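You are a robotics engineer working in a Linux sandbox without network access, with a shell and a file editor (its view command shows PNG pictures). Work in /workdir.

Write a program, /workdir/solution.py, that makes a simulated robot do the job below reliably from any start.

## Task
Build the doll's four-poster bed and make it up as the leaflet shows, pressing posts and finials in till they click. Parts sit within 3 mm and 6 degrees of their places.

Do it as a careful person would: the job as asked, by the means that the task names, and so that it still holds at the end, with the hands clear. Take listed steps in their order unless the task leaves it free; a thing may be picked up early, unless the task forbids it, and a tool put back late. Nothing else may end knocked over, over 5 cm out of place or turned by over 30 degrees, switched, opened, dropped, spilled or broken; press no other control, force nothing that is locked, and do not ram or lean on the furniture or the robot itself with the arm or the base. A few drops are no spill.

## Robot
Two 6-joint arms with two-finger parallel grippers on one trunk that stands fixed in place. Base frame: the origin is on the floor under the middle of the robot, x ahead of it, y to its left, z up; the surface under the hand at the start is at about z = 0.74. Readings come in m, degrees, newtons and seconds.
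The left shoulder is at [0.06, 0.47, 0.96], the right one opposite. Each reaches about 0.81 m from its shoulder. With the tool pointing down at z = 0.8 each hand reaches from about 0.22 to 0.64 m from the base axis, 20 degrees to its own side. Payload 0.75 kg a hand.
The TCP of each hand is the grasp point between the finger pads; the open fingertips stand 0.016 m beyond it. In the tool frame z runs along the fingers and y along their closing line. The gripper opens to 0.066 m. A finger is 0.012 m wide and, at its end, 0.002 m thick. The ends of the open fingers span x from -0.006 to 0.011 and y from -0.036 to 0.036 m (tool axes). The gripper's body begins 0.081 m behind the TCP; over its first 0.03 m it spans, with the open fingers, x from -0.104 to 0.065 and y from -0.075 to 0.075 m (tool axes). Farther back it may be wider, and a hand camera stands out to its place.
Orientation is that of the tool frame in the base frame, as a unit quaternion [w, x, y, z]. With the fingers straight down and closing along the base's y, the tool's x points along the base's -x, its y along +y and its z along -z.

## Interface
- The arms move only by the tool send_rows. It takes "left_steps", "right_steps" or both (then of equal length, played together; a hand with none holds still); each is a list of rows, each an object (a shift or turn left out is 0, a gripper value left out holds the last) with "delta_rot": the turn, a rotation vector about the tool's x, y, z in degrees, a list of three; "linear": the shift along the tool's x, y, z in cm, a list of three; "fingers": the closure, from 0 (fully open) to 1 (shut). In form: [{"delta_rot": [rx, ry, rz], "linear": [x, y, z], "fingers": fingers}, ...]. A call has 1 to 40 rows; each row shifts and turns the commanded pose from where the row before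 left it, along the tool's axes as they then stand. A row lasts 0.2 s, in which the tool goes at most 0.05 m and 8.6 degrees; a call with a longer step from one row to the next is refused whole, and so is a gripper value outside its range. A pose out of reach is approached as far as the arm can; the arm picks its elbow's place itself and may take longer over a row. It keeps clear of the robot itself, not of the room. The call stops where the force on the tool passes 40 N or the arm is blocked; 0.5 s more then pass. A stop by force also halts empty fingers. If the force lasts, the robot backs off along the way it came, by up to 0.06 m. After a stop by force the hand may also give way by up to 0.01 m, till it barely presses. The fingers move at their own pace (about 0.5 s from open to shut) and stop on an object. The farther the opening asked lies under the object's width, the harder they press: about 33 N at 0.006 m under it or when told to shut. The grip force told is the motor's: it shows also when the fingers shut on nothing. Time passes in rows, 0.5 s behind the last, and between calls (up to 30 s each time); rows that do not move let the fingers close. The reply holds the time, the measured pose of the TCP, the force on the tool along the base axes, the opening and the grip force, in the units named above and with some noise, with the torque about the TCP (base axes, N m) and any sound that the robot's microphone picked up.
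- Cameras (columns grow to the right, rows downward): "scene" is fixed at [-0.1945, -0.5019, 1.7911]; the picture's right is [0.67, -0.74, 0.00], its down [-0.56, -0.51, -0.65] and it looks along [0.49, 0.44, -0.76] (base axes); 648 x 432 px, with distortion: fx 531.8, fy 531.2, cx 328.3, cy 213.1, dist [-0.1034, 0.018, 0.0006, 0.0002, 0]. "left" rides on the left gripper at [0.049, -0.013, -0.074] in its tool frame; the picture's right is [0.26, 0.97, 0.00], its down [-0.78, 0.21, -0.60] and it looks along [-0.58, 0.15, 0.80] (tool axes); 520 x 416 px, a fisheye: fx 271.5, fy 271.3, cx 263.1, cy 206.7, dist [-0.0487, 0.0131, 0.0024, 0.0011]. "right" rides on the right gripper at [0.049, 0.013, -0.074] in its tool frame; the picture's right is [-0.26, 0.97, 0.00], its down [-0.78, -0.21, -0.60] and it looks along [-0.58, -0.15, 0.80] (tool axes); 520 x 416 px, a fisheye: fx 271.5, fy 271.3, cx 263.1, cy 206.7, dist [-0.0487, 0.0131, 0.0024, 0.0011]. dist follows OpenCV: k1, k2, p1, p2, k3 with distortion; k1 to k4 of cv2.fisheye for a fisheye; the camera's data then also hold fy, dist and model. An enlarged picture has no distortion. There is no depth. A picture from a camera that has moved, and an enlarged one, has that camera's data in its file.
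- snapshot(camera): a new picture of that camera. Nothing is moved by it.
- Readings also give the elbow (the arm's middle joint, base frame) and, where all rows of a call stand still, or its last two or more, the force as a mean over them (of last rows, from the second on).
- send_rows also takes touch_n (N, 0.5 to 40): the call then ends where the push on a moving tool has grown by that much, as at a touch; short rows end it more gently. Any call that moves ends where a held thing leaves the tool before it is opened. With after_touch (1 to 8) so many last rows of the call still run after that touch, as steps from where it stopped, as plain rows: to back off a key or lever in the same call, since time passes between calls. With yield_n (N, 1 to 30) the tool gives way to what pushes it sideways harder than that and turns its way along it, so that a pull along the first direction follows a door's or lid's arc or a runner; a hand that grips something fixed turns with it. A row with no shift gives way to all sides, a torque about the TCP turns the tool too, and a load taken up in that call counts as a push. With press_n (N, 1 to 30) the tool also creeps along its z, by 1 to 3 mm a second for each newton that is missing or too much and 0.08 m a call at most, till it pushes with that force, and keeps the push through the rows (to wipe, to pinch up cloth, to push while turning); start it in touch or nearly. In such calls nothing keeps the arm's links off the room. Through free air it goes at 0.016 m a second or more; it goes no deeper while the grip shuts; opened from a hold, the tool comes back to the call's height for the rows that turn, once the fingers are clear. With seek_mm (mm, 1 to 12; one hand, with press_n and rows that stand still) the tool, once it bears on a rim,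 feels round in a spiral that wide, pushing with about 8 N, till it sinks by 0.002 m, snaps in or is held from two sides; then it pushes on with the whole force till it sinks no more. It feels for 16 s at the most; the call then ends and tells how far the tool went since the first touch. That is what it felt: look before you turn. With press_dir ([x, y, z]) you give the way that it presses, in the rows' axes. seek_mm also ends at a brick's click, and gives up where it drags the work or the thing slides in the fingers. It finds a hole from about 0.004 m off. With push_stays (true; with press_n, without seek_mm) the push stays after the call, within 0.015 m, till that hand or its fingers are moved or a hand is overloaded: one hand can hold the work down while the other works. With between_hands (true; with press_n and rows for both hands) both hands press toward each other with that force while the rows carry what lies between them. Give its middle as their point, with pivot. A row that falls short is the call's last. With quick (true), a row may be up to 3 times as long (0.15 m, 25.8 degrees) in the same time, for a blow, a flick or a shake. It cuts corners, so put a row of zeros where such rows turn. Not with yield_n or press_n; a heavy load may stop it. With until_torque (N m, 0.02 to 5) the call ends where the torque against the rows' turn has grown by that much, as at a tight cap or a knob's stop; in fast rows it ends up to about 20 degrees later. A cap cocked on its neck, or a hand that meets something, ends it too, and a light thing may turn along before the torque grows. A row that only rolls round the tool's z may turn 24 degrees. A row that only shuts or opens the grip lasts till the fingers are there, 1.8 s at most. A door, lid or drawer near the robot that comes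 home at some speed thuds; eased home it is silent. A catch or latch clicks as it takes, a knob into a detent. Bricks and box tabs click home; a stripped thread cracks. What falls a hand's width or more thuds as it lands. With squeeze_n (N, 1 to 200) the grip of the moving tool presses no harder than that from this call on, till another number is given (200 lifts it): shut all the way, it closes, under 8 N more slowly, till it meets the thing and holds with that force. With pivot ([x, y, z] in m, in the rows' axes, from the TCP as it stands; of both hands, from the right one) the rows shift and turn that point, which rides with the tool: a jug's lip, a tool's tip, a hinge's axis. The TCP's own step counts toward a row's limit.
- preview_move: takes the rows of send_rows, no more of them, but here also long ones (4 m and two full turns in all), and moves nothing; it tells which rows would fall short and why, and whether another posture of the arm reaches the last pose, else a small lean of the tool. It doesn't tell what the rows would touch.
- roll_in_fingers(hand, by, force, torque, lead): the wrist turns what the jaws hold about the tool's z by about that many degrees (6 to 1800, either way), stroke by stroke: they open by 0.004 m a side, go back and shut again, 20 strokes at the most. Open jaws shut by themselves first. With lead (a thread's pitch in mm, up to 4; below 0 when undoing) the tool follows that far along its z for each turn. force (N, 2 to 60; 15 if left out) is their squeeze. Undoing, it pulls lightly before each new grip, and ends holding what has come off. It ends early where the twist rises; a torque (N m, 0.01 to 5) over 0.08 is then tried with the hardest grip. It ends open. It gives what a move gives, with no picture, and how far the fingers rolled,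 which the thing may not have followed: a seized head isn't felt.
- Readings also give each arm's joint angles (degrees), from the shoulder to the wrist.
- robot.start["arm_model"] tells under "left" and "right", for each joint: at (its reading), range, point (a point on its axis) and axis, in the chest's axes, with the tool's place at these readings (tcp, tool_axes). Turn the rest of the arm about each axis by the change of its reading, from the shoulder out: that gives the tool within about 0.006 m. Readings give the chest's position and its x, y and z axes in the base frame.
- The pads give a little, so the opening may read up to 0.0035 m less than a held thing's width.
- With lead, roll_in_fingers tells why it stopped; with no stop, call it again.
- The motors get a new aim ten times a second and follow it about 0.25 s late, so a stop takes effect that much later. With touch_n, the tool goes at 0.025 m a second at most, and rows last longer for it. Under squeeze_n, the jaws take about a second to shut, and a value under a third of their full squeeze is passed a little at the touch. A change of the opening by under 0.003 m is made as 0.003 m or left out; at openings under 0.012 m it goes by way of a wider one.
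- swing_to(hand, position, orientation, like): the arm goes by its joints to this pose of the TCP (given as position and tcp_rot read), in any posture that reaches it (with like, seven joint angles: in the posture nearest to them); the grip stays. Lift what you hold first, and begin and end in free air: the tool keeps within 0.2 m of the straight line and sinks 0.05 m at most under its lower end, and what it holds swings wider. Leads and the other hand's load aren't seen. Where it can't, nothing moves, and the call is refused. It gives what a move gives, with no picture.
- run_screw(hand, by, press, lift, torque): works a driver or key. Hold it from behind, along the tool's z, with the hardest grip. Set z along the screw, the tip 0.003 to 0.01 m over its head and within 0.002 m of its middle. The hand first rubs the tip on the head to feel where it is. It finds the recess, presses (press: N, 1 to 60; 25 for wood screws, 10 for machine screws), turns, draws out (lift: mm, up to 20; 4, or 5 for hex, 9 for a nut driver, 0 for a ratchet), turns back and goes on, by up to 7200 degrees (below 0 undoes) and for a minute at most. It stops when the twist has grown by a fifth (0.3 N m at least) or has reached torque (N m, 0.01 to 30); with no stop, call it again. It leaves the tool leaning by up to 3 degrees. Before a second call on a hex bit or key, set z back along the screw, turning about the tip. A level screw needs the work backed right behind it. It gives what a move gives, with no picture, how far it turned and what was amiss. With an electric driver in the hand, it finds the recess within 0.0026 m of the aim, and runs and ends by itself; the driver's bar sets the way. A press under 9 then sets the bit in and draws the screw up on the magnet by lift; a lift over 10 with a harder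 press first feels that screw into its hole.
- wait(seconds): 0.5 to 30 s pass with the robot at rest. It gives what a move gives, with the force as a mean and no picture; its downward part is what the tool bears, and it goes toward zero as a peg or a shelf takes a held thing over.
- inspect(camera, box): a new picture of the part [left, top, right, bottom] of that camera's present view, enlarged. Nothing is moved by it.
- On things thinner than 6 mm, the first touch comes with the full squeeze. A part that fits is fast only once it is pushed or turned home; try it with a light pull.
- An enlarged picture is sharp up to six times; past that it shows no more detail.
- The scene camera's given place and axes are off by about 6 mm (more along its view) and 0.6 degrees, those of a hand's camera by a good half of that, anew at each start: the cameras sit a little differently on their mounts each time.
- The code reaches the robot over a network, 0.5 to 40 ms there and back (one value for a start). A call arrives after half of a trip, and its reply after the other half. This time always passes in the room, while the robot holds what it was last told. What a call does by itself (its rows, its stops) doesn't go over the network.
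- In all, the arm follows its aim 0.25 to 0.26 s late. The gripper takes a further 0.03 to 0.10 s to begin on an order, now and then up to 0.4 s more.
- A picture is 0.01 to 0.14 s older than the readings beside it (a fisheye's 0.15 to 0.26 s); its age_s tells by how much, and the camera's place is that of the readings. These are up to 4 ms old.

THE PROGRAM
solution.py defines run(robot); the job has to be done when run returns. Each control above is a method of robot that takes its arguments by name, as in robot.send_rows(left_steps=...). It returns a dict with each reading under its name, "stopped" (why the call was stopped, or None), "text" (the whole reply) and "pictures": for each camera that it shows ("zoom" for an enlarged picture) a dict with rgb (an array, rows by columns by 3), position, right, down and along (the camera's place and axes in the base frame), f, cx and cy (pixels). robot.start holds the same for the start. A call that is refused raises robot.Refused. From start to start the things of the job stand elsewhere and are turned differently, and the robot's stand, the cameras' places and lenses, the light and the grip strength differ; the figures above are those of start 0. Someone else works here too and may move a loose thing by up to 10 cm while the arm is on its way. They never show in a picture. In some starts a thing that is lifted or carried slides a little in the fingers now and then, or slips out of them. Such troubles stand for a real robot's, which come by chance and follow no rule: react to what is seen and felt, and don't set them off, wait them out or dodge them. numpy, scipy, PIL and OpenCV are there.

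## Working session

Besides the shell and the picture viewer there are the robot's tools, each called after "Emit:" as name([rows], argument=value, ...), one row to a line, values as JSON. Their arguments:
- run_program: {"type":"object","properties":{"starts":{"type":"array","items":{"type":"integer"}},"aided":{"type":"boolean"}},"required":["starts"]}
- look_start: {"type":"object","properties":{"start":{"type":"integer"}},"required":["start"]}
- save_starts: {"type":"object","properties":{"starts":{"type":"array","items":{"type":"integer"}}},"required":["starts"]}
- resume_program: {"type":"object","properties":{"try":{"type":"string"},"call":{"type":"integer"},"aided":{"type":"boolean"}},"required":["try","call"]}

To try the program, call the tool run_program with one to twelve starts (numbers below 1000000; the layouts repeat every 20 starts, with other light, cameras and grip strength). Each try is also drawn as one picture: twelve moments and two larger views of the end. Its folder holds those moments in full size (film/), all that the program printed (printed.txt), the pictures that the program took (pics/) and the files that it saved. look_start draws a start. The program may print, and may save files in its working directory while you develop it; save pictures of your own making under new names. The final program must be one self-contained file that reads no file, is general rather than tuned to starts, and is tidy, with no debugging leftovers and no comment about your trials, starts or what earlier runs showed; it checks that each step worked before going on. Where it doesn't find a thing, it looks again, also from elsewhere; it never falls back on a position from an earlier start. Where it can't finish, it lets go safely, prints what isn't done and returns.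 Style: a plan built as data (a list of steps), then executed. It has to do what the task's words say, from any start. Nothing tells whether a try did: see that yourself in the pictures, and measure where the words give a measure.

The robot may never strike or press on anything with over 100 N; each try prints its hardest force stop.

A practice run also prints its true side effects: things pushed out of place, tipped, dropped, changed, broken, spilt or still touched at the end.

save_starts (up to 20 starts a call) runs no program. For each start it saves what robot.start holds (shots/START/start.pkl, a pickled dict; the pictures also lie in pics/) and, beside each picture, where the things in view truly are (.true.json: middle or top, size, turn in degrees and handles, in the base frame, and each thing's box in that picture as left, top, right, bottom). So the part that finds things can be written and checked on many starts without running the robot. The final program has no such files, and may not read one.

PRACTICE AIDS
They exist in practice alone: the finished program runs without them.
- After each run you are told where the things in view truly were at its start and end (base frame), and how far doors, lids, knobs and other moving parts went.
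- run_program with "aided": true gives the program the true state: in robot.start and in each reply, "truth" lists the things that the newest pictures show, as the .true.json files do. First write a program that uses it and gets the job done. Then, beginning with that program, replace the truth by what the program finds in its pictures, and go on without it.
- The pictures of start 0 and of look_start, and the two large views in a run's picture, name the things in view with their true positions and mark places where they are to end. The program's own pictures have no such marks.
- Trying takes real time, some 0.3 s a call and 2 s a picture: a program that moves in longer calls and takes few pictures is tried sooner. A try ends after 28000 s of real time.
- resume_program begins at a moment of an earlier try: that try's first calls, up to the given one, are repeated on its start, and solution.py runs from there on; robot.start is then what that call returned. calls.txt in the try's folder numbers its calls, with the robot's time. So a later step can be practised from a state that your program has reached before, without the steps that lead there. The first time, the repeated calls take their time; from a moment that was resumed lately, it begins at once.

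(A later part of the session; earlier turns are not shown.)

```bash
cd /workdir; cat src/h_room.py
```

```text
# ---------------------------------------------------------------- the two arms among the things
PARKED = np.radians([0, -25, 115, 0, 80, 0])
UPPER_PICTURE, FINGER_PICTURE = (90, 0, 430, 250), (120, 90, 400, 330)


def travelled(hand, path):
    """How far the hand has gone at each point of a path of joint angles; turning counts too."""
    poses = np.array([tool_pose(hand, q) for q in path])
    steps = norm(np.diff(poses[:, :3, 3], axis=0)) + 0.09 * norm(np.diff(poses[:, :3, :3], axis=0).reshape(-1, 9))
    return np.r_[0, np.cumsum(steps)]


def paced(hand, corners, pace):
    """Joint angles along a path, each with its distance from the start and the end; pace gives the step from these."""
    fine = np.concatenate([np.linspace(a, b, 12) for a, b in zip(corners, corners[1:])])
    along, at, stops = travelled(hand, fine), 0, []
    while at < along[-1]:
        at = min(at + pace(at, along[-1] - at), along[-1])
        stops.append((np.array([np.interp(at, along, joint) for joint in fine.T]), at, along[-1] - at))
    return stops


def raised(hand, q, height):
    """Joint angles that hold the hand higher, and a little nearer to the shoulder."""
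    T = tool_pose(hand, q)
    lifted = joints_for(hand, shifted(T, height * (Z - 0.2 * unit(T[:3, 3] - SHOULDERS[hand]))))
    if slack(lifted) > 0 and np.abs(lifted - q).max() < 0.8:
        return lifted
    return np.clip(q + height * np.array([0, -2.3, 1, 0, 1, 0]), *LIMITS.T)


def mount_from(shots, hand):
    """Fit a camera's pose on the hand to (picture, opening) of the fingers; gives the share of their edges found, and the pose."""
    results = []
    for shift in sorted(5 * MM * np.array(list(itertools.product(range(-2, 3), range(-1, 2), range(-2, 3)))), key=norm):
        camera, doubt, shares = Body(local=shifted(camera_mount(hand), shift)), spread(5, 0.35), []
        for view, opening in shots:
            view = copy.copy(view)
            view.camera = camera
            tips, roots = ([Body(FINGERS[side][k:k + 1], frame(side * opening / 2 * Y)) for side in SIDES] for k in (0, 1))
            doubts, counts = fit([view], [Body(palm_solids(hand)), *tips, *roots], tips, {camera: doubt}, ROUGHLY)
            doubt = doubts[camera] + spread(0.2, 0.01)
            hits, total = np.sum(list(counts.values()), 0)
            shares.append(hits / (total + 3))
        results.append((min(shares), camera.local))
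        if min(shares) > 0.68:
            break
    return max(results, key=lambda result: result[0])


class Room:
    def __init__(self, robot):
        self.robot, self.parts = robot, []
        self.board, self.surround, self.bed = Body(board_solids()), Body(surround_solids()), Part("bed", np.eye(4))
        self.deck = robot_solids()
        self.bed.doubt = self.bed.unsure((0.2, 0.2, 0.02), (0.01, 0.01, 0.05))
        self.arms = [Arm(robot, hand) for hand in HANDS]
        self.arms[0].other, self.arms[1].other = self.arms[::-1]

    def things(self, *without):
        """All that stands or lies about."""
        return [self.board, self.surround, Body(self.deck, self.arms[0].offsets.foot()), self.bed,
                *(part for part in self.parts if not part.carried and part not in without)]

    def obstacles(self, part):
        """All that rises from the ground, but for this part."""
        return Obstacles([Body(self.board.solids[2:] + self.surround.solids[2:]), *self.things(part)[2:]])

    def bodies(self):
        return [self.board, self.surround, self.bed, *self.parts, *self.arms[0].bodies, *self.arms[1].bodies]

    # ------------------------------------------------ moving
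    def route(self, arm, goal):
        """Corners of a way to the goal that keeps clear of everything, the more so the farther from its ends."""
        tests = [(Obstacles(self.things()), 16 * MM), (Obstacles(arm.other.figure(arm.other.q)), 35 * MM)]
        ends = [[obstacles.clearance(arm.figure(q), most) - 1.5 * MM for q in (arm.q, goal)] for obstacles, most in tests]
        if ends[1][1] < 15 * MM or ends[0][0] < -5 * MM:
            return None
        heights = sorted(itertools.product((0, 0.04, 0.08, 0.14, 0.22), repeat=2), key=sum)
        for (share, growth), (up, down) in itertools.product([(1, 0.15), (0.6, 0.04)], heights):
            corners = [arm.q, raised(arm.hand, arm.q, up), raised(arm.hand, goal, down), goal]
            stops = paced(arm.hand, corners, lambda gone, left: np.clip(0.5 * min(gone, left), 6 * MM, 22 * MM))
            if all(obstacles.clear(figure, share * min(most, first + growth * gone, last + growth * left))
                   for q, gone, left in sorted(stops, key=lambda stop: min(stop[1:])) for figure in [arm.figure(q)]
                   for (obstacles, most), (first, last) in zip(tests, ends)):
                return corners
        return None

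    def park(self, arm):
        """Take an arm out of the way if it can be; tells whether it has moved."""
        corners = np.abs(arm.q - PARKED).max() > 0.1 and self.route(arm, PARKED)
        if corners:
            self.drive(arm, corners)
        return bool(corners)

    def clearings(self, arm, alone=False):
        """Chances to find a way: as things stand, and after the other arm, if it is free, and this one have been parked."""
        yield
        for mover in [arm] if alone or arm.other.held else [arm.other, arm, arm.other]:
            if self.park(mover):
                yield

    def travel(self, arm, goal, then=()):
        """Take an arm to these joint angles; the other makes room for that, and for the postures that follow."""
        arm.goal = goal
        for _ in self.clearings(arm):
            other = Obstacles(arm.other.figure(arm.other.q))
            corners = all(other.clear(arm.figure(q), 25 * MM) for q in then) and self.route(arm, goal)
            if corners:
                return self.drive(arm, corners)
        raise Trouble(f"the {arm.hand} arm has no free way")

    def drive(self, arm, corners):
        stops = paced(arm.hand, corners, lambda gone, left: np.clip(0.5 * min(gone + 0.01, left), 8 * MM, 46 * MM))
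        arm.goal = corners[-1]
        arm.follow([q for q, _, _ in stops] or corners[-1:])

    def vantages(self, arm, point, distance, steep, marks=(), across=None, bearing=None):
        """Joint angles from which the arm's camera sees a point over its fingers, about so many degrees downward, best first.

        The marks should not be hidden; the sight should cross the direction `across`, and head along `bearing`.
        """
        sight = arm.camera.local[:3, :3] @ turn(X, 22) @ Z
        level = unit(np.cross(sight, X))
        to_tool = np.c_[sight, level, np.cross(sight, level)].T
        options = np.array(list(itertools.product(range(-180, 180, 15), steep + np.array([0, -10, 10, -20, -32]),
                                                  (0, -30, 30, -60, 60), distance * np.array([1, 1.2, 1.5]))))
        looks = Rotation.from_euler("ZYX", options[:, :3], degrees=True).as_matrix()
        eyes = point - options[:, 3:] * looks[:, :, 0]
        poses = np.tile(np.eye(4), (len(options), 1, 1))
        poses[:, :3, :3] = looks @ to_tool
        poses[:, :3, 3] = eyes - poses[:, :3, :3] @ arm.camera.local[:3, 3]
        q = arm.offsets.rough_joints(poses)
        cost = np.abs(options[:, 1] - steep) / 25 + 2 * (options[:, 3] / distance - 1) + 0.15 * norm(q - arm.q)
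        cost += 0.15 * np.abs(q[:, 3]) + 0.1 * np.abs(q[:, 5]) + arm.reluctance(q)
        if across is not None:
            cost += 2.5 * (unit(looks[:, :, 0] * [1, 1, 0]) @ unit(across * [1, 1, 0])) ** 2
        if bearing is not None:
            cost += 1 - looks[:, :, 0] @ bearing
        usable = np.flatnonzero((slack(q) > 5) & (options[:, 1] > 12))
        hiders = [body for body in self.bodies() if not body.rides_on(arm.tool)]
        things, other = Obstacles(self.things()), Obstacles(arm.other.figure(arm.other.q))
        queue, hidden, given = [(cost[i], False, i) for i in usable], {}, []
        heapq.heapify(queue)
        while queue:
            total, final, i = heapq.heappop(queue)
            if not final:
                key = tuple(eyes[i].round(4))
                if len(marks) and key not in hidden:
                    hidden[key] = (cast(hiders, eyes[i], unit(marks - eyes[i]))[0] < norm(marks - eyes[i]) - 12 * MM).mean()
                heapq.heappush(queue, (total + 5 * hidden.get(key, 0), True, i))
            elif all(np.abs(q[i] - q[j]).max() > 0.5 for j in given):
                joints = arm.offsets.joints(poses[i])
                figure = arm.figure(joints)
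                if slack(joints) > 2 and things.clear(figure, 25 * MM) and other.clear(figure, 35 * MM):
                    given.append(i)
                    yield joints

    def aim_camera(self, arm, point, distance, steep, alone=False, **wishes):
        for _ in self.clearings(arm, alone):
            for goal in itertools.islice(self.vantages(arm, point, distance, steep, **wishes), 5):
                corners = self.route(arm, goal)
                if corners:
                    return self.drive(arm, corners)
        raise Trouble(f"the {arm.hand} camera cannot be brought to look there")

    # ------------------------------------------------ looking
    def take(self, arm, view):
        """Find the mat's tone in a new picture."""
        view.balance(self.bodies(), arm.mat_tone)
        if view.mat is None:
            raise Trouble(f"the {arm.hand} camera does not see the board")
        return view

    def locate(self, views, parts=(), reaches=CLOSELY):
        """Refine the poses of the bed, these parts and the arms whose cameras took the views; gives the counts of edges.

        Parts that lie loosely in their places help, but are not trusted to be just there.
        """
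        parts, placed = [self.bed, *parts], [part for part in self.parts if part.placed]
        arms = [arm for arm in self.arms if any(view.camera is arm.camera for view in views) or arm.held in parts]
        fitted = [self.board, *placed, *parts]
        if len(arms) > 1:
            fitted += [tip for arm in arms for tip in arm.tips]
        loose = {part: part.local for part in placed if part.kind not in (*ROUND, "canopy")}
        unknowns = {**{arm.tool: arm.doubt() for arm in arms}, **{part: part.doubt for part in parts},
                    **{part: part.unsure(0.8, 1.5) for part in loose}}
        doubts, counts = fit(views, self.bodies(), fitted, unknowns, reaches)
        for arm in arms:
            arm.learn(doubts[arm.tool])
        for part in parts:
            part.doubt = doubts[part]
        for part in loose:
            part.local = loose[part]
        self.shove(0.15)
        return counts

    def shove(self, mm):
        """Allow for the bed having slid by about so much."""
        self.bed.doubt = self.bed.doubt + self.bed.unsure((mm, mm, 0), (0, 0, 0.4 * mm))

    def look(self, arms, points, part, reaches=CLOSELY, others=()):
        """Take a close-up of these points from each of the arms, and refine what it shows; gives the part's merit.

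        Where the part shows poorly, it is also tried in the other poses.
        """
        arms[0].call(self.robot.wait, seconds=0.5)
        views = [arm.close_up(points) for arm in arms]
        counts = self.locate([self.take(arm, view) for arm, view in zip(arms, views)], [part], reaches)
        seen = merit(views, self.bodies(), part, counts)
        if len(others) and seen < 0.6 * part.merit:
            starts = [(part.local, 0.5, 1, 1), *((pose, 3, 6, 0.8) for pose in others)]
            seen = best_fit([view.held_still() for view in views], self.bodies(), part, starts, ROUGHLY[1:])
        return seen

    def overview(self, arm):
        """Take a wide picture, and find from it where the arm stands."""
        view = self.take(arm, arm.picture(UPPER_PICTURE))
        self.locate([view], reaches=ROUGHLY[1:])
        return view

    def close_in(self, arm, marks, steep, **wishes):
        """Bring the arm's camera to see these points from near by."""
        centre = marks.mean(0)
        self.aim_camera(arm, centre, 0.16 + 0.7 * norm(marks - centre).max(), steep, marks=marks, **wishes)
        self.overview(arm)

    def arm_for(self, point):
        return min(self.arms, key=lambda arm: norm(arm.shoulder - point))

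    def scan(self, point, parts, least=0.3, levels=(0,), phantoms=(), **wishes):
        """Look round a point for these parts, lying at these heights; each find replaces the one that it is, or the least sure one."""
        arm = self.arm_for(point)
        self.park(arm.other)
        self.aim_camera(arm, point, 0.3, 75, **wishes)
        if arm.opening < 0.9 * FULL_OPENING:
            arm.grip(FULL_OPENING)
        view, bodies = self.overview(arm), [body for body in self.bodies() if body not in parts]
        for level in levels:
            overhead = Overhead(view, bodies, np.r_[point[:2], level], 0.17)
            for phantom in phantoms:
                overhead.blank(phantom)
            for kind in dict.fromkeys(part.kind for part in parts):
                wanted = [part for part in parts if part.kind == kind]
                for found in detect(view, overhead, bodies, kind, len(wanted), least):
                    part = min(wanted, key=lambda part: (norm(part.centre - found.centre) > 12 * MM, part.merit))
                    if found.merit > part.merit:
                        part.local, part.doubt, part.merit = found.local, found.doubt, found.merit
                        wanted.remove(part)
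                    if found.merit > 0.45:
                        overhead.blank(found)

    def find_board(self, arm):
        """Look for the bed on its plate, and set the arm's idea of the board by it."""
        for x, y in [(0.55, 0), (0.55, 0.15 * arm.side), (0.42, 0)]:
            arm.offsets.base = frame([-x, -y, -0.75])
            arm.update()
            self.aim_camera(arm, np.zeros(3), 0.38, 70)
            view = arm.picture()
            view.balance([self.board, self.bed])
            if view.mat is None:
                continue
            arm.mat_tone = view.mat
            overhead = Overhead(view, [self.surround, *arm.bodies], np.zeros(3), 0.27)
            overhead.ground[:] = "mat"
            (_, pose), = overhead.search(self.bed.solids, np.eye(4), range(-18, 19, 4), 1)
            arm.offsets.base = inv(pose) @ arm.offsets.base
            arm.update()
            counts = fit([view], self.bodies(), [self.board, self.bed], {arm.tool: arm.doubt()}, ROUGHLY)[1]
            hits, total = np.sum(list(counts.values()), 0)
            if hits > max(100, 0.35 * total):
                return view
        raise Trouble("the board is not to be seen")

    def calibrate(self, arm):
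        """Learn how the camera sits on the hand, from the fingers at two openings, and where the hand is."""
        self.find_board(arm)
        seen, shots = arm.camera.pose, []
        for opening in (FULL_OPENING, 0.012):
            arm.grip(opening)
            shots.append((self.take(arm, arm.picture(FINGER_PICTURE)), arm.opening))
        arm.grip(FULL_OPENING)
        share, mount = mount_from(shots, arm.hand)
        note("calibrated", arm.hand, float(share), fmt(gap(camera_mount(arm.hand), mount)))
        if share < 0.4:
            raise Trouble(f"the {arm.hand} camera does not make out the fingers")
        arm.camera.local, arm.tool.local = mount, seen @ inv(mount)
        arm.learn(spread(1.5, 0.25))
```

```bash
cd /workdir; cat src/i_plan.py
```

```text
# ---------------------------------------------------------------- choosing grips and postures
Grips = collections.namedtuple("Grips", "poses widths costs fits")


def pinches(anchors, closing, width, tilts, depth=None, floor=None, leans=(0,), cost=0.0):
    """Grips at these points of a part (mm), closing along that axis and tilted from straight down about it.

    The fingertips reach `depth` past the point, or down to the height `floor`.
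    """
    for anchor, tilt, lean, flip in itertools.product(anchors, tilts, leans, SIDES):
        R = turn(closing, tilt) @ np.c_[np.cross(flip * closing, -Z), flip * closing, -Z] @ turn(X, lean)
        drop = 5 * abs(R[2, 0]) + width / 2 * abs(R[2, 1])
        past = depth if floor is None else min((anchor[2] - floor - drop) / -R[2, 2], 10)
        yield frame((anchor + past * R[:, 2]) * MM - R @ TIP, R), width * MM, cost + abs(lean) / 6 + abs(tilt) / 300


def lying(rest, grips):
    """Grips that were given for a part as it lies in this pose, in the part's own frame."""
    return [(inv(rest) @ pose, width, cost) for pose, width, cost in grips]


def grip_choices(kind):
    flat, steep = range(-50, 51, 10), range(-75, 76, 15)
    if kind == "trundle":
        for a in SIDES:
            yield from pinches([(x, 47.75 * a, 11) for x in (-5, 8, 20)], Y, 2.9, flat, floor=4)
        yield from pinches([(-37.3, 0, 9.3)], Y, 10, range(-60, 51, 10), floor=2)
    elif kind in PANEL_HOLDERS:
        top = SHAPES[kind][0].points[:, 2].max() / MM
        yield from pinches([(0, 0, top - 9)], X, 4, steep, depth=5)
        yield from pinches([(0, y, top - 12) for y in (-14, 14)], X, 4, steep, depth=4, cost=0.3)
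        yield from pinches([(0, y, top - 10) for y in (-21, 21)], X, 4, [-75, -65, -55, 55, 65, 75], depth=3, cost=1.2)
        for x, cost in ((top - 13, 1.5), (top / 2 - 4, 2), (4, 3)):
            yield from lying(ON_ITS_FACE, pinches([(x, 0, 2)], Y, 53.6, range(-60, 61, 10), floor=0.4, cost=cost))
        yield from lying(ON_ITS_FACE, pinches([(top / 2, 0, 2)], X, top, flat[::2], floor=0.4, leans=(0, -8, 8), cost=2.5))
    elif kind == "mattress":
        for y in (0, -15, 15, -30, 30):
            yield from pinches([(0, y, 12)], X, 56, flat, floor=7, leans=(0, -5, 5), cost=abs(y) / 40)
        yield from pinches([(0, y, 9) for y in (-25, 0, 25)], X, 56, flat[1::2], floor=2, leans=(-9, 9), cost=0.5)
    elif kind == "quilt":
        for y in (0, -12, 12, -24, 24):
            yield from pinches([(0, y, 4.5)], X, 56, flat, floor=0.8, cost=abs(y) / 40)
    elif kind == "pillow":
        yield from pinches([(0, 0, 6)], X, 44, range(-60, 61, 10), floor=1.2, leans=(0, -5, 5))
        for a in SIDES:
            yield from pinches([(0, 0, 6)], turn(Z, 22 * a) @ X, 45.7, range(-60, 61, 10), floor=1.2, leans=(0, -5, 5), cost=0.7)
        yield from pinches([(x, 0, 6) for x in (0, -8, 8)], Y, 26, range(-60, 61, 10), floor=1.2, leans=(0, -8, 8))
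    elif kind == "canopy":
        yield from pinches([(x, 0, 10) for x in (-12, 0, 12)], Y, 5.8, range(-60, 61, 10), floor=2)
        for a in SIDES:
            yield from pinches([(36 * a, y, 10) for y in (-45, -20, 20, 45)], X, 3.8, flat, floor=2, cost=0.8)
            yield from pinches([(x, 68 * a, 10) for x in (-10, 10)], Y, 3.8, flat, floor=2, cost=1.2)
    elif kind == "post":
        for depth, cost in ((8, 0), (3, 0.6)):
            yield from pinches([(0, 0, z) for z in (88, 74)], Y, 10, range(-50, -101, -10), depth, cost=cost)
        for x, width, cost in ((14, 12.6, 2), (33, 11.8, 1), (50, 11.6, 1), (73, 10.5, 1), (88, 10, 1.3), (107, 12, 2)):
            yield from lying(ON_ITS_SIDE, pinches([(x, 0, 6)], Y, width, flat[::2], floor=1.5, cost=cost))
            yield from lying(ON_ITS_SIDE, pinches([(x, 0, 6)], Y, width, range(-60, 61, 20), floor=3.5, cost=cost + 1.2))
    else:
        for depth in (5, 3.5, 2, 1):
            yield from pinches([(0, 0, 17.5)], Y, 11.8, range(-20, -101, -10), depth, cost=(5 - depth) / 4)
        for x, closing, width, cost in ((17, Y, 11.8, 0.8), (8.5, Y, 10.8, 1.4), (1.2, Y, 6, 2), (13.1, X, 26.3, 1.6)):
            yield from lying(ON_ITS_SIDE, pinches([(x, 0, 6)], closing, width, range(-45, 46, 15), floor=1.5, cost=cost))
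        yield from lying(ON_ITS_SIDE, pinches([(17, 0, 6)], Y, 11.8, range(-30, 31, 15), floor=1.5, leans=(-14, 14)))


@functools.cache
def grips_for(kind):
    poses, widths, costs = map(np.array, zip(*grip_choices(kind)))
    part = Obstacles([Body(SHAPES[kind])])

    @functools.cache
    def fits(number):
        """Whether the hand keeps off the part itself, but for the pads."""
        figure = hand_figure("left", poses[number], widths[number] + 4 * MM)
        return part.clear(figure[:2], 0.6 * MM) and part.clear(figure[2:], 5 * MM)

    return Grips(poses, widths, costs, fits)


def stances(poses, width, costs):
    """Poses of the hand on a part that are known to fit it."""
    return Grips(np.array(poses), np.full(len(poses), width), np.array(costs, float), lambda number: True)


def alike(kind, pose):
    """The poses that a part cannot be told from, as far as they matter for gripping it."""
    spins = KINDS[kind].spins
    if kind in ROUND and abs(pose[2, 2]) > 0.9:
        spins = range(0, 360, 15)
    elif kind in ROUND:
        spins = np.degrees(np.arctan2(-pose[2, 1], -pose[2, 0])) + np.array(spins)
    return [pose @ frame(R=turn(Z, spin)) for spin in spins]


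def posture_cost(q):
    """How awkward these joint angles are, a straight elbow most of all; infinite where they leave no room for corrections."""
    room = np.degrees(np.minimum(q - LIMITS[:, 0], LIMITS[:, 1] - q))
    cost = (np.maximum(1 - room / 22, 0) ** 2).sum(-1) * 2.5 + 0.15 * np.abs(q[..., 3]) + 0.04 * np.abs(q[..., 5])
    cost += 0.5 * np.maximum(8 - slack(q), 0) + 0.3 * np.maximum(40 - np.degrees(q[..., 2]), 0)
    return np.where(slack(q) > 4, cost, np.inf)


class Stations:
    """The hand's poses for each pose of a part and each grip, with their costs; these are checked only on demand."""

    def __init__(self, room, arm, part, poses, costs, grips):
        self.arm, self.poses, self.widths = arm, np.array(poses), grips.widths
        self.tools = self.poses[:, None] @ grips.poses
        q = arm.offsets.rough_joints(self.tools) - arm.offsets.joint_errors(arm.q)
        self.cost = np.reshape(costs, (-1, 1)) + posture_cost(q) + arm.reluctance(q) + np.maximum(-self.tools[..., 2, 0] - 0.2, 0)
        palm = np.concatenate([solid.points for solid in palm_solids(arm.hand)])
        self.cost[(self.tools[..., 2, :3] @ palm.T).min(-1) + self.tools[..., 2, 3] < TABLE_Z * MM] = np.inf
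        up = np.moveaxis(self.tools[..., 2, :], -1, 0)
        tips = up[3] + up[2] * TIP[2] - np.abs(up[1]) * self.widths / 2 - np.abs(up[0]) * 4 * MM
        self.cost[(tips < -MM) & (np.abs(self.tools[..., :2, 3]) < BOARD_HALF - 0.04).all(-1)] = np.inf
        self.checked = np.zeros(self.cost.shape, bool)
        self.others = room.obstacles(part)

    def check(self, i, n):
        self.checked[i, n] = True
        self.cost[i, n] += crowding(self.arm, self.tools[i, n], self.widths[n], self.others)


def room_to_open(arm, T, width, others):
    """How wide the fingers can open at this pose, on a part of this width: the more the better; None if not at all."""
    for margin, spare in np.array([(11, 2), (8, 1.5), (6, 1), (4.5, 0.5)]) * MM:
        opening = min(width + margin, FULL_OPENING) if width else 0
        fingers = hand_figure(arm.hand, T, opening)[:2]
        if GROUND.clear(fingers, 0.2 * MM) and others.clear(fingers, spare):
            return opening
    return None


def crowding(arm, T, width, others):
    """A cost for how near the hand, shut on the part or open, comes to things at this pose and on its ways there and away."""
    wide = room_to_open(arm, T, width, others)
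    if wide is None or not GROUND.clear([Body(palm_solids(arm.hand), T)], 4 * MM):
        return np.inf
    least = 6 * MM
    for shift, opening in [(0 * Z, wide), (0 * Z, width), (0.025 * Z, width), (-0.018 * T[:3, 2], wide), (-STAND_OFF * T[:3, 2], wide)]:
        q = arm.offsets.joints(shifted(T, shift))
        figure = hand_figure(arm.hand, shifted(T, shift), opening)
        least = others.clearance(figure[:2], least, 0.5 * MM)
        if least < 0.5 * MM or slack(q) < 1:
            return np.inf
        least = others.clearance(figure[2:] + arm.limbs(q), least + 3 * MM, 3.5 * MM) - 3 * MM
    tight = max(1 - (wide - width) / (10 * MM), 0) if width else 0
    return np.inf if least < 0.5 * MM else 1.2 * (1 - least / (6 * MM)) ** 2 + 2 * tight


STAND_OFF = 35 * MM
Transfer = collections.namedtuple("Transfer", "cost arm width start take goal leave")


def cheapest(pairs, grips, limit=np.inf):
    """The best way to carry a part between the stations of one of these pairs, if it costs under the limit."""
    usable = grips.costs.copy()
    for _ in range(1500):
        totals = np.array([usable + a.cost.min(0) + b.cost.min(0) for a, b in pairs])
        k, n = np.unravel_index(totals.argmin(), totals.shape)
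        if not totals[k, n] < limit:
            break
        (a, b), (i, j) = pairs[k], (stations.cost[:, n].argmin() for stations in pairs[k])
        if not grips.fits(n):
            usable[n] = np.inf
        elif not b.checked[j, n]:
            b.check(j, n)
        elif not a.checked[i, n]:
            a.check(i, n)
        else:
            return Transfer(totals[k, n], a.arm, grips.widths[n], a.poses[i], a.tools[i, n], b.poses[j], b.tools[j, n])
    return None


def transfer(room, part, starts, goals, limit=np.inf):
    """The best way to carry a part from one of these (pose, cost) to one of those."""
    grips = grips_for(part.kind)
    pairs = [[Stations(room, arm, part, *zip(*ends), grips) for ends in (starts, goals)] for arm in room.arms]
    return cheapest(pairs, grips, limit)


def station(room, arms, part, goals, grips):
    """The best way for one of these arms to stand on a part in one of these (pose, cost)."""
    way = cheapest([2 * [Stations(room, arm, part, *zip(*goals), grips)] for arm in arms], grips._replace(costs=2 * grips.costs))
    return way and way._replace(cost=way.cost / 2)


def leaving(room, arm, goals):
    """The best of these (pose, cost) in which an arm can leave its part, as it holds it now."""
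    return station(room, [arm], arm.held, goals, stances([inv(arm.held.local)], arm.opening, [0]))


def lay_bys(room, part):
    """Poses on the bare mat, clear of everything, where a part can be put down to take it anew; a panel may stand on its edge."""
    rests, others, found = [KINDS[part.kind].rest] + [FLAT] * (part.kind in PANEL_HOLDERS), room.obstacles(part), []
    for x, y in itertools.product(np.arange(-0.12, 0.13, 0.04), np.arange(-0.32, 0.33, 0.04)):
        for rest, yaw in itertools.product(rests, range(0, 360, 30)):
            pose = frame([x, y, 0], turn(Z, yaw)) @ shifted(rest, -apply(rest, part.middle) * [1, 1, 0])
            corners = apply(pose, part.corners)
            low, high = corners.min(0), corners.max(0)
            apart = (np.abs(others.centres - (low + high) / 2) - others.halves - (high - low) / 2)[:, :2].max(1).min()
            if apart > 10 * MM and (np.abs(corners[:, :2]) < BOARD_HALF - 15 * MM).all():
                found.append((pose, max(1 - apart / (30 * MM), 0)))
    return found


def cheapest_each(room, part, poses, others):
    """For each of many poses, roughly what it costs to carry a part between there and one of the others."""
    grips, costs = grips_for(part.kind), []
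    for arm in room.arms:
        ends = Stations(room, arm, part, *zip(*others), grips)
        for n, _ in itertools.product(range(len(grips.poses)), range(12)):
            i = ends.cost[:, n].argmin()
            if np.isfinite(ends.cost[i, n]) and not ends.checked[i, n]:
                ends.check(i, n)
        costs.append((Stations(room, arm, part, poses, 0, grips).cost + grips.costs + ends.cost.min(0)).min(1))
    return np.min(costs, 0)


def plan(room, part, goals, stops=2):
    """How to take a part, if at all, and whether that is for one of the goals (pose, cost) or for one of so many lay-bys on the way."""
    starts = [(pose, 0) for pose in alike(part.kind, part.pose)]
    if station(room, room.arms, part, starts, grips_for(part.kind)) is None:
        return None, False
    direct = transfer(room, part, starts, goals)
    if direct and direct.cost < 4:
        return direct, True
    poses, costs = map(np.array, zip(*lay_bys(room, part)))
    detours = [(pose, 20) for pose in poses[::5] if stops > 1 and np.allclose(pose[2, :3], KINDS[part.kind].rest[2, :3])]
    costs, halfway = costs + cheapest_each(room, part, poses, starts + detours), []
    for _ in range(8):
        onward = transfer(room, part, list(zip(poses, costs)), goals, direct.cost if direct else np.inf)
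        if onward is None:
            break
        ends = [(pose, 0) for pose in alike(part.kind, onward.start)]
        first = transfer(room, part, starts, ends)
        if first:
            return first, False
        costs[norm((poses - onward.start).reshape(len(poses), -1)) < 0.07] = np.inf
        halfway += ends
    if direct or not halfway or stops < 2:
        return direct, True
    return plan(room, part, halfway, stops - 1)[0], False


def fingertip_stances(grips, opening, height):
    """The hand's poses, each moved along x till what is under this height of it just touches the plane x = 0."""
    poses = []
    for pose in grips:
        tips = np.concatenate([apply(finger.pose, finger.solids[0].wire) for finger in hand_figure("left", pose, opening)[:2]])
        poses.append(shifted(pose, -tips[tips[:, 2] < height, 0].max() * X))
    return poses


def pushes(part):
    """Pushes at the side of a lying part: the frames in which each begins and ends, and the poses that the part goes through.

    A part that lies on the table can also be pushed from above the board.
    """
    floor, radius = part.marks[:, 2].min(), norm((part.marks - part.centre)[:, :2]).max()
    for yaw, offset in itertools.product(range(0, 360, 15), np.linspace(-0.7, 0.7, 9)):
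        R = turn(Z, yaw)
        origin = part.centre + R @ [-radius - MM, offset * radius, 0]
        (depth,), _, (normal,), _ = cast([part], origin, R.T[:1])
        if normal @ R[:, 0] < -0.9:
            touch, step, poses = origin + depth * R[:, 0], 10 * MM * R[:, 0], [part.pose]
            touch[2] = max(floor, -MM) if (np.abs(touch - step)[:2] < BOARD_HALF + 3 * MM).all() else floor
            start = frame(touch - 0.8 * step, R)
            for _ in range(5):
                lever = (touch - apply(poses[-1], part.middle)) * [1, 1, 0]
                swing = np.degrees(np.cross(lever, step)[2] / (lever @ lever + (0.55 * radius) ** 2))
                poses, touch = [*poses, frame(touch + step, turn(Z, swing)) @ shifted(poses[-1], -touch)], touch + step
                yield start, frame(touch, R), poses


def stays_level(part, pose):
    """Whether a part that is pushed to this pose keeps to the mat, or to the table if it lies there."""
    before, after = part.centre[:2], apply(pose, part.middle)[:2]
    if (np.abs(before) < BOARD_HALF).all() or part.centre[2] > -MM:
        return (np.abs(after) < np.maximum(BOARD_HALF - 0.02, np.abs(before))).all()
    return after[0] > min(before[0], -0.15) - 2 * MM and GROUND.clear([Body(part.solids, shifted(pose, 3 * MM * Z))], 0)


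def nudging(room, part, needed):
    """A push that makes an awkward part easy to take, and the pose that it leads to; None where none helps.

    If one is needed and none gets so far, it is the one that brings the part nearest to an arm.
    """
    grips, others = grips_for(part.kind), room.obstacles(part)

    def taking(pose):
        way = station(room, room.arms, part, [(like, 0) for like in alike(part.kind, pose)], grips)
        return way.cost if way else np.inf

    def distance(pose):
        return min(norm(arm.shoulder - apply(pose, part.middle)) for arm in room.arms)

    @functools.cache
    def pushing(k):
        start, end, poses = options[k]
        free = stays_level(part, poses[-1]) and all(others.clear([Body(part.solids, pose)], least) for pose in poses[1:])
        return free and cheapest([[Stations(room, arm, part, [pose], 0, tips) for pose in (start, end)] for arm in room.arms], tips, 5)

    limit = 4 if needed else min(taking(part.pose) - 1.5, 4)
    if limit < 3 or part.centre[2] > (40 if needed else 12) * MM:
        return None
    hands = [frame(R=turn(Z, yaw)) @ pose for yaw in range(0, 360, 30)
             for pose, _, _ in pinches([(0, 0, 5)], Y, 0, range(-45, 1, 15), floor=1.5)]
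    tips = stances(fingertip_stances(hands, 0, np.ptp(part.marks[:, 2])), 0, [max(-pose[0, 2], 0) for pose in hands])
    options, least = list(pushes(part)), others.clearance([part], 3 * MM) - MM
    if not options:
        return None
    ends = [alike(part.kind, poses[-1])[0] for _, _, poses in options]
    costs = np.min([(Stations(room, arm, part, ends, 0, grips).cost + grips.costs).min(1) for arm in room.arms], 0)
    for k in np.argsort(costs + [0.15 * len(poses) for _, _, poses in options])[:300]:
        if costs[k] < limit and pushing(k) and taking(ends[k]) < limit:
            return pushing(k), ends[k]
    for k in np.argsort([distance(end) for end in ends]):
        if needed and distance(ends[k]) < distance(part.pose) and pushing(k):
            return pushing(k), ends[k]
    return None
```

```bash
cd /workdir; cat src/j_work.py
```

```text
# ---------------------------------------------------------------- taking and leaving parts
TILES = [np.array([x, y * side, 0]) for side in (1, -1) for x, y in [(0.09, 0.12), (-0.1, 0.1), (-0.1, 0.32), (0.09, 0.32)]]
LEVELS = np.array([0, FLOOR_Z, 46, 64]) * MM  # the mat, the plate, the bed's frame, the bedding
LOOSE = ("trundle", "canopy", "quilt", "mattress", "pillow", "finial", "finial", "finial", "finial")
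SOFT, GENTLY, FIRMLY = ("mattress", "quilt", "pillow"), 6, 200
# Within these leeways a part needs only to be pushed home.
LEEWAYS = {"trundle": ((80, 8, 4), 8), "post": ((9, 9, 12), 8), "finial": ((4, 4, 7), 12)}
# A slot, or the rails, keep these parts near enough to their places once they are down in them.
CONFINED = {"headboard": ((3, 5, 3.5), 8), "footboard": ((3, 5, 3.5), 8), "mattress": ((4.5, 4.5, 2.8), 7)}
ATTEMPTS = 10


def at(x, y, z, yaw=0):
    return frame(np.array([x, y, z]) * MM, turn(Z, yaw))


def apart(part, A, B):
    """How far two poses of a part lie apart, in mm and degrees; a round one's turn about its axis does not count."""
    turned_by = angle(A[:3, 2], B[:3, 2]) if part.kind in ROUND else np.degrees(norm(gap(A, B)[3:]))
    return norm(apply(A, part.middle) - apply(B, part.middle)) / MM, turned_by


def endings(kind, place):
    """The poses in which a part may be let go, with their costs.

    The trundle is left with its nose just under the bed; a soft part may still lean on its near edge,
    and the mattress hangs a little above the deck, as the fingers must keep over the rails.
    """
    if kind == "trundle":
        return [(shifted(place, -56 * MM * place[:3, 0]), 0)]
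    if kind not in SOFT:
        return [(pose, 0) for pose in alike(kind, place)]
    edge, poses = apply(place, SHAPES[kind][0].points[:, 0].min() * X), []
    for pose, tilt in itertools.product(alike(kind, place), range(0, 29, 4)):
        lift = 2.5 + tilt / 6 if kind == "mattress" else 1
        poses.append((frame(edge + lift * MM * Z, turn(place[:3, 1], -tilt)) @ shifted(pose, -edge), tilt / 10))
    return poses


class Hands(Room):
    setbacks = 0

    def persist(self, action, *arguments, attempts=ATTEMPTS):
        """Carry out an action, going at it anew after each trouble; tells whether it is done."""
        for arm in self.arms:
            arm.shunned, arm.clicked = [], False
        for self.setbacks in range(attempts):
            try:
                action(*arguments)
                return True
            except Trouble as trouble:
                print(f"Trouble: {trouble}.")
                note("TROUBLE", str(trouble))
                for arm in self.arms:
                    arm.shunned += [] if arm.goal is None else [arm.goal]
                self.shove(1.5)
                self.withdraw()
        return False

    def survey(self):
        """Get to know the arms and the cameras, and look over the whole board; tells whether both arms can work."""
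        loose = [Part(kind) for kind in LOOSE]
        self.parts = [*(Part("post", at(x, y, 0), 1) for x, y in POST_HOLDERS),
                      *(Part(kind, at(x, y, 0), 1) for kind, (x, y) in PANEL_HOLDERS.items()), *loose]
        if not all(self.persist(arm.follow, [PARKED]) for arm in self.arms):
            return False
        for arm in self.arms:
            if not self.persist(self.calibrate, arm):
                return False
            for tile in TILES:
                if tile[1] * arm.side > 0:
                    self.persist(self.scan, tile, [part for part in loose if part.merit < SURE], attempts=2)
            self.persist(self.park, arm)
        return True

    def examine(self, part):
        """Look at a part that lies or stands free, from two sides, and find just how it lies; tells whether it is there."""
        arm, centre, marks, views = self.arm_for(part.centre), part.centre, part.marks, []
        for _ in range(2):
            self.close_in(arm, marks, 48, across=centre - views[0].origin if views else None)
            views.append(self.take(arm, arm.close_up(marks, 25)).held_still(arm.bodies))
        part.merit = pin_down(views, self.things(), part)
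        note("examined", float(part.merit), part)
        return part.merit > SEEN

    def sightings(self, part, place):
        """Poses in which a lost part may lie: where it came from or was going, then what shows round there and all over the board.

        Faint finds wait till the whole board has been seen; then it is looked over from other sides.
        """
        spots, phantoms = [*TILES, BED_X * MM * X], []
        if part.trace is not None:
            yield from (pose for pose in (part.home, self.bed.pose @ place) if norm((apply(pose, part.middle) - part.trace)[:2]) < 15 * MM)
            spots = [part.trace, *sorted(spots, key=lambda spot: norm(spot - part.trace))]
        for bearing in (None, Y, -Y):
            finds = [Part(part.kind) for _ in spots]
            for spot, found in zip(spots, finds):
                self.scan(spot, [found], 0.1, LEVELS if norm(spot - self.bed.centre) < 0.2 else LEVELS[:1], phantoms, bearing=bearing)
                if found.merit > 0.3:
                    phantoms.append(found)
                    yield found.pose
            for found in sorted((found for found in finds if 0 < found.merit <= 0.3), key=lambda found: -found.merit)[:3]:
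                yield found.pose

    def find(self, part, place):
        """Make sure of a part where it was last seen, or else search for it."""
        if part.merit:
            if self.examine(part):
                return
            part.lose()
        for part.local in self.sightings(part, place):
            if self.examine(part):
                return
            part.local, part.merit = AWAY, 0
        raise Trouble(f"the {part.kind} is nowhere to be seen")

    def take_up(self, part, way):
        arm, grip = way.arm, inv(way.start) @ way.take
        part.local = part.home = way.start
        arm.grip(room_to_open(arm, way.take, way.width, self.obstacles(part)))
        self.travel(arm, arm.offsets.joints(way.take @ frame(-STAND_OFF * Z)), [arm.offsets.joints(way.take)])
        around = apply(way.take, PADS) + 0.03 * np.r_[np.eye(3), -np.eye(3)]
        for back, marks in ((14 * MM, np.r_[around, part.marks]), (0, around)):
            seen = self.look([arm], marks, part)
            note("seen", seen, part)
            if seen < (LIKELY if back and not self.setbacks else GLIMPSED):
                raise Trouble(f"the {part.kind} is not where it was")
            arm.move(part.pose @ grip @ frame(-back * Z))
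        miss = arm.settle(part.pose @ grip, TIP, 0.02, 1.0 * MM, tries=3)
        arm.grip(0, GENTLY if part.kind in SOFT else FIRMLY)
        note("gripped", miss, arm.opening, way.width)
        if not max(way.width - 5 * MM, 0.3 * way.width) < arm.opening < way.width + 3 * MM:
            raise Trouble(f"the {part.kind} is not in the fingers")
        part.local, part.parent = inv(arm.pose) @ part.pose, arm.tool
        part.local = shifted(part.local, -apply(part.local @ grip, PADS)[1] * Y)
        arm.held, arm.hold, arm.hold_opening = part, part.local, arm.opening
        arm.trusted, arm.clicked = True, False
        arm.rise(25 * MM)
        self.look_in_hand([arm], part.marks)

    def look_in_hand(self, arms, marks):
        """See how the part lies in the first arm's fingers, where it may have slid.

        One that has slid, and a finial, which is easily caught askew, is trusted only if it shows clearly.
        """
        arm, part = arms[0], arms[0].held
        part.doubt = part.unsure((1.5, 0.4, 1.5), (3, 6, 1.5))
        slides = [frame(PADS + slide, turn(Y, degrees)) @ shifted(part.local, -PADS)
                  for slide in 6 * MM * np.array([0 * X, X, -X, Z]) for degrees in (0, -14, 14, -30, 30)]
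        seen = self.look(arms, marks, part, ROUGHLY[1:], slides)
        note("in hand", seen, part, self.bed)
        off, turned_by = apart(part, arm.hold, part.local)
        slid = off > 5 or turned_by > 8
        if seen < (CLEAR if (slid or part.kind == "finial") and self.setbacks < 4 else GLIMPSED):
            part.local, arm.trusted = arm.hold, False
            raise Trouble(f"the {part.kind} does not show well in the fingers")
        if slid:
            arm.hold = part.local
            raise Trouble(f"the {part.kind} has slid in the fingers")

    def hover(self, arm, pose, then):
        """Carry the held part to this pose, on its way to that one."""
        tool = inv(arm.held.local)
        self.travel(arm, arm.offsets.joints(pose @ tool), [arm.offsets.joints(then @ tool)])

    def bring(self, arm, pose, step=4 * MM):
        """Move the held part straight to this pose; it may touch things on the way."""
        arm.move(pose @ inv(arm.held.local), step, free=False)
        note("brought", fmt(gap(pose, arm.held.pose)), force(arm))

    def watch(self, arm, marks, beside):
        """Bring the other arm's camera to see these points, from another side than the camera of the arm `beside` does."""
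        self.close_in(arm.other, marks, 35, across=marks.mean(0) - beside.camera.pose[:3, 3], alone=True)

    def let_go(self, arm):
        """Open the fingers and draw them back."""
        opening = arm.opening + 6 * MM
        if arm.held:
            part = arm.release()
            part.doubt = part.unsure(2, 3)
            opening = room_to_open(arm, shifted(arm.pose, MM * Z), arm.opening, self.obstacles(part)) or opening
        arm.grip(opening)
        arm.move(arm.pose @ frame(-STAND_OFF * Z), free=False)

    def nudge(self, part, way, outcome):
        """Push a part along the mat with the shut fingertips."""
        arm = way.arm
        arm.grip(0)
        self.travel(arm, arm.offsets.joints(way.take @ frame(-STAND_OFF * Z)), [arm.offsets.joints(way.leave)])
        if self.look([arm], part.marks, part) < GLIMPSED:
            raise Trouble(f"the {part.kind} is not where it was")
        arm.move(way.take)
        arm.settle(way.take, TIP, 0.01, 1.0 * MM, tries=2)
        arm.move(way.leave, 3 * MM, free=False)
        part.local = outcome
        part.lose()
        arm.move(shifted(way.leave, 0.02 * Z - 4 * MM * way.goal[:3, 0]) @ frame(-STAND_OFF * Z), free=False)

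    def set_down(self, arm, pose):
        self.hover(arm, shifted(pose, 15 * MM * Z), pose)
        with contextlib.suppress(Trouble):
            self.look_in_hand([arm], arm.held.marks)
        if arm.held:
            self.bring(arm, shifted(pose, -0.5 * MM * Z))
            self.let_go(arm)

    def put_aside(self, arm):
        """Lay the held part on the bare mat, as flat as the present grip allows."""
        part, goals = arm.held, []
        for (pose, cost), tilt in itertools.product(lay_bys(self, part), range(-75, 76, 15)):
            middle = apply(pose, part.middle)
            pose = frame(middle, turn(pose[:3, 1], tilt)) @ shifted(pose, -middle)
            pose = shifted(pose, -apply(pose, part.corners)[:, 2].min() * Z)
            goals += [(pose @ frame(R=turn(Z, spin)), cost + abs(tilt) / 15) for spin in KINDS[part.kind].spins]
        way = leaving(self, arm, goals)
        if way is None:
            raise Trouble(f"there is no room to put the {part.kind} down")
        part.home = way.goal
        self.set_down(arm, way.goal)
        if part.merit:
            part.lose()

    def sits(self, part, place, leeway=None):
        """Whether a part lies at its place on the bed, within a leeway along the three axes (mm) and of turn (degrees).

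        If none is given, it is a narrow one that widens with each setback, towards what the leaflet allows.
        """
        goal = self.bed.pose @ self.nearest(part, place)
        near = min(2 + 0.3 * self.setbacks, 2.9)
        mm, degrees = leeway or CONFINED.get(part.kind, ((near, near, 3.5), 2 * near))
        return norm((part.centre - apply(goal, part.middle)) / mm) < MM and apart(part, goal, part.pose)[1] < degrees

    def nearest(self, part, place):
        """Of the ways in which a part can lie at its place, the one that it is turned least from."""
        return min(alike(part.kind, place), key=lambda pose: apart(part, self.bed.pose @ pose, part.pose)[1])

    def fetch(self, part, place):
        """Take up a part so that it can go to this place on the bed, unless it is there already.

        Gives the arm, and the pose on the bed in which that is to let it go.
        """
        for arm in self.arms:
            if arm.held:
                way = arm.trusted and self.setbacks % 3 and leaving(self, arm, endings(part.kind, self.bed.pose @ place))
                if way:
                    return arm, inv(self.bed.pose) @ way.goal
                self.put_aside(arm)
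        for _ in range(4):
            self.find(part, place)
            if self.sits(part, place, LEEWAYS.get(part.kind)):
                return None
            way, final = plan(self, part, endings(part.kind, self.bed.pose @ place))
            push = nudging(self, part, way is None)
            if push:
                note("nudge", push[0].arm.hand, float(push[0].cost), fmt(gap(part.pose, push[1])), fmt(gap(push[0].take, push[0].leave)))
                self.nudge(part, *push)
                continue
            if way is None:
                raise Trouble(f"no grip brings the {part.kind} to its place")
            note("plan", way.arm.hand, float(way.cost), final, round(angle(way.take[:3, 2], -Z)), round(angle(way.leave[:3, 2], -Z)))
            ending = inv(self.bed.pose) @ way.goal
            self.take_up(part, way)
            if final:
                return way.arm, ending
            self.set_down(way.arm, way.goal)
        raise Trouble(f"the {part.kind} cannot be taken the right way")

    def withdraw(self):
        """Get the hands off whatever they may touch; a part that has clicked home is let go."""
        for arm in self.arms:
            with contextlib.suppress(Trouble):
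                if not Obstacles(self.things()).clear(arm.figure(arm.q), 6 * MM):
                    arm.relax()
                    if arm.held and not arm.clicked:
                        arm.rise(20 * MM)
                    else:
                        self.let_go(arm)
```

```bash
cd /workdir; cat dev/x5.py dev/b5.sh; echo ----; cat dev/kine.py | head -60; echo ---; cat dev/stat.py | head -40; cat dev/tr.sh; df -h /workdir | tail -1; du -sh runs
```

```text
# dev only: practise picking up again; some parts are let fall once on their way
RNG=np.random.default_rng()
_follow=Arm.follow
def follow(s,path,free=True):
    if s.held and len(path)>8 and not getattr(s.held,'fell',False) and __import__('sys')._getframe(3).f_code.co_name=='hover' and not DEV['R'].setbacks:
        s.held.fell=True
        if RNG.random()<DROP:
            C=np.array([apply(s.offsets.pose(q)@s.held.local,s.held.middle) for q in path]); d=norm((C-DEV['R'].bed.centre)[:,:2])
            k=int(np.abs(d-RNG.uniform(d.min(),max(d.min(),.15) if RNG.random()<.5 else d.max())).argmin())
            _follow(s,path[:k+1],free); note('LET FALL',s.held)
            s.grip(min(s.opening+.012,.066)); s.call(s.robot.wait,seconds=.5); s.grip(0)
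            note('did not fall'); path=path[k:]
    _follow(s,path,free)
Arm.follow=follow
DROP=.3
class Late(Exception): pass
_call=Arm.call
def call(s,control,**k):
    if time.time()-DEV['T0']>8500 or DEV['robot'].n>DEV.get('limit',9999): raise Late
    return _call(s,control,**k)
Arm.call=call
def run(robot):
    DEV['T0']=T0=time.time(); R=begin(robot,Job)
    if not R.parts:
        R.survey(); dump(R,'survey')
    done=sum(p.placed for p in R.parts)
    try:
        for k,step in enumerate(PLAN):
            if done<=k<int('__STOP__'):
                DEV['limit']=DEV['robot'].n+420
                if not R.do(step):
                    print('FAILED',k+1,step.kind); note('FAILED',k+1,step.kind); dump(R,f'f{k+1:02d}'); break
                dump(R,f'{k+1:02d}_{step.kind}'); note('real',round(time.time()-T0),'cpu',round(time.process_time()))
        else: print('ALL DONE')
        R.wind_up()
    except Late: print('LATE',k+1,step.kind); note('LATE',k+1,step.kind); dump(R,f'f{k+1:02d}')
#!/bin/bash
cd /workdir; sed "s/__STOP__/${1:-99}/g" dev/x5.py > /tmp/x.py; dev/build.sh dev/rec.py /tmp/x.py
----
# offline: the whole job without physics or vision, to test planning, routes and vantages on the true layouts
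exec(open('/workdir/dev/env.py').read())
class Fake:
    class Refused(Exception): pass
    def __init__(s,start): s.start=pickle.load(open(f'/workdir/shots/{start}/start.pkl','rb'))
LOG=[]; VERB=os.environ.get('V')
def note(*a):
    if a[0] in('plan','press plan'): LOG.append((a[1][0] if a[0]=='plan' else 'p'+a[1][0])+f'{a[2]:.1f}'+(f'({a[4]}>{a[5]})' if a[0]=='plan' else ''))
    if a[0]=='nudge': LOG.append(f'NUDGE{a[1][0]}{a[2]:.1f}')
def fmt(g): return ''
def force(a): return 0
G={}
def true_part(t,O):
    k=KIND[t['name']]; p=Part(k,merit=1); c=np.array(t['centre'])-O
    R=turn(Z,t['yaw']+90)
    if k=='finial': R=turn(Z,t['yaw'])@turn(Y,90)
    p.local=frame(c-R@p.middle,R)
    p.local[2,3]-=apply(p.local,p.corners)[:,2].min()+(.009 if c[2]<0.002 else 0)
    return p
def send(s,aims,rest=1):
    R=G['R']; G['calls']+=1
    for k,q in enumerate(aims):
        G['rows']+=1
        if slack(q)<-3: LOG.append('!limit')
        if k%2==0 and not G.get('press'):
            F=s.figure(q); c=Obstacles([b for b in R.things() if b is not G.get('part')]).clearance(F[:5],.002)
            if c<-.0005: LOG.append(f'!hit{c*1e3:.1f}'); break
    s.q=s.aim=np.array(aims[-1]); s.update()
Arm.send=send
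def grip(s,opening,squeeze=200):
    s.opening=G.pop('w',0) if opening==0 else opening; s.update(); G['calls']+=1
Arm.grip=grip
def press(s,T,point,force): s.clicked=True
Arm.press=press
Lead.at=lambda s,q,way: np.zeros(6)
Lead.learn=lambda *a: None
def settle(s,T,point,size,within,tries=6): s.move(T); return 0.
Arm.settle=settle
Room.look=lambda s,arms,points,part,*a: 1.
Room.overview=lambda s,arm: None
def examine(s,part):
    arm,centre,marks,o=s.arm_for(part.centre),part.centre,part.marks,None
    for _ in range(2):
        s.close_in(arm,marks,48,across=None if o is None else centre-o); o=arm.camera.pose[:3,3]
    G['part']=part; return True
Hands.examine=examine
_t=Hands.take_up
def take_up(s,part,way): G['w']=way.width; _t(s,part,way)
Hands.take_up=take_up
def lose(s): pass
Part.lose=lose
import builtins
def print(*a,**k): LOG.append('<'+str(a[0])[9:45]+'>')
def room_for(start):
    R=Job(Fake(start%20)); tr,O=truth(start); G.update(R=R,calls=0,rows=0)
    for a in R.arms: 
        if start>=20:
            r=np.random.default_rng(start*2+(a.hand=='left')); w=r.normal(size=3)*np.radians(2.3); a.offsets.state[39:42]=w; a.offsets.state[36:39]=r.normal(size=3)*.003
        a.offsets.base=frame(-O); a.q=a.aim=PARKED; a.update()
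    R.parts=[true_part(t,O) for t in tr if t['name'] in KIND]
---
import sys,glob,re
for run in sorted(glob.glob(f'/workdir/runs/{sys.argv[1]}_start*'),key=lambda s:int(s.split('start')[1])):
    out=[];n=0;pr=[];c0=0;tr=0
    for l in open(run+'/log.txt'):
        if ' settled ' in l: n+=1
        if ' pressed ' in l: pr.append(l.split()[3])
        if 'TROUBLE' in l and 'was left' not in l: tr+=1
        if l.startswith('DUMP'):
            t=l.split()[1]; c=int(l.split()[3])
            out.append(f"{t[3:6] if t!='survey' else 'S'}:{c-c0}"+(f"/{n}" if n>1 else '')+(f"p{pr[-1]}" if pr else '')+('!'*tr)); n=0;pr=[];c0=c;tr=0
    print(run.split('start')[1].ljust(3),' '.join(out))
#!/bin/bash
# tr.sh RUN pattern before after
grep -n -B${3:-6} -A${4:-2} "TROUBLE.*$2" /workdir/runs/$1/log.txt | sed 's/ bed@.*//; s/^[0-9]*[-:]//' | cut -c1-200
/dev/vda        252G   21G   61G  26% /
19G	runs
```

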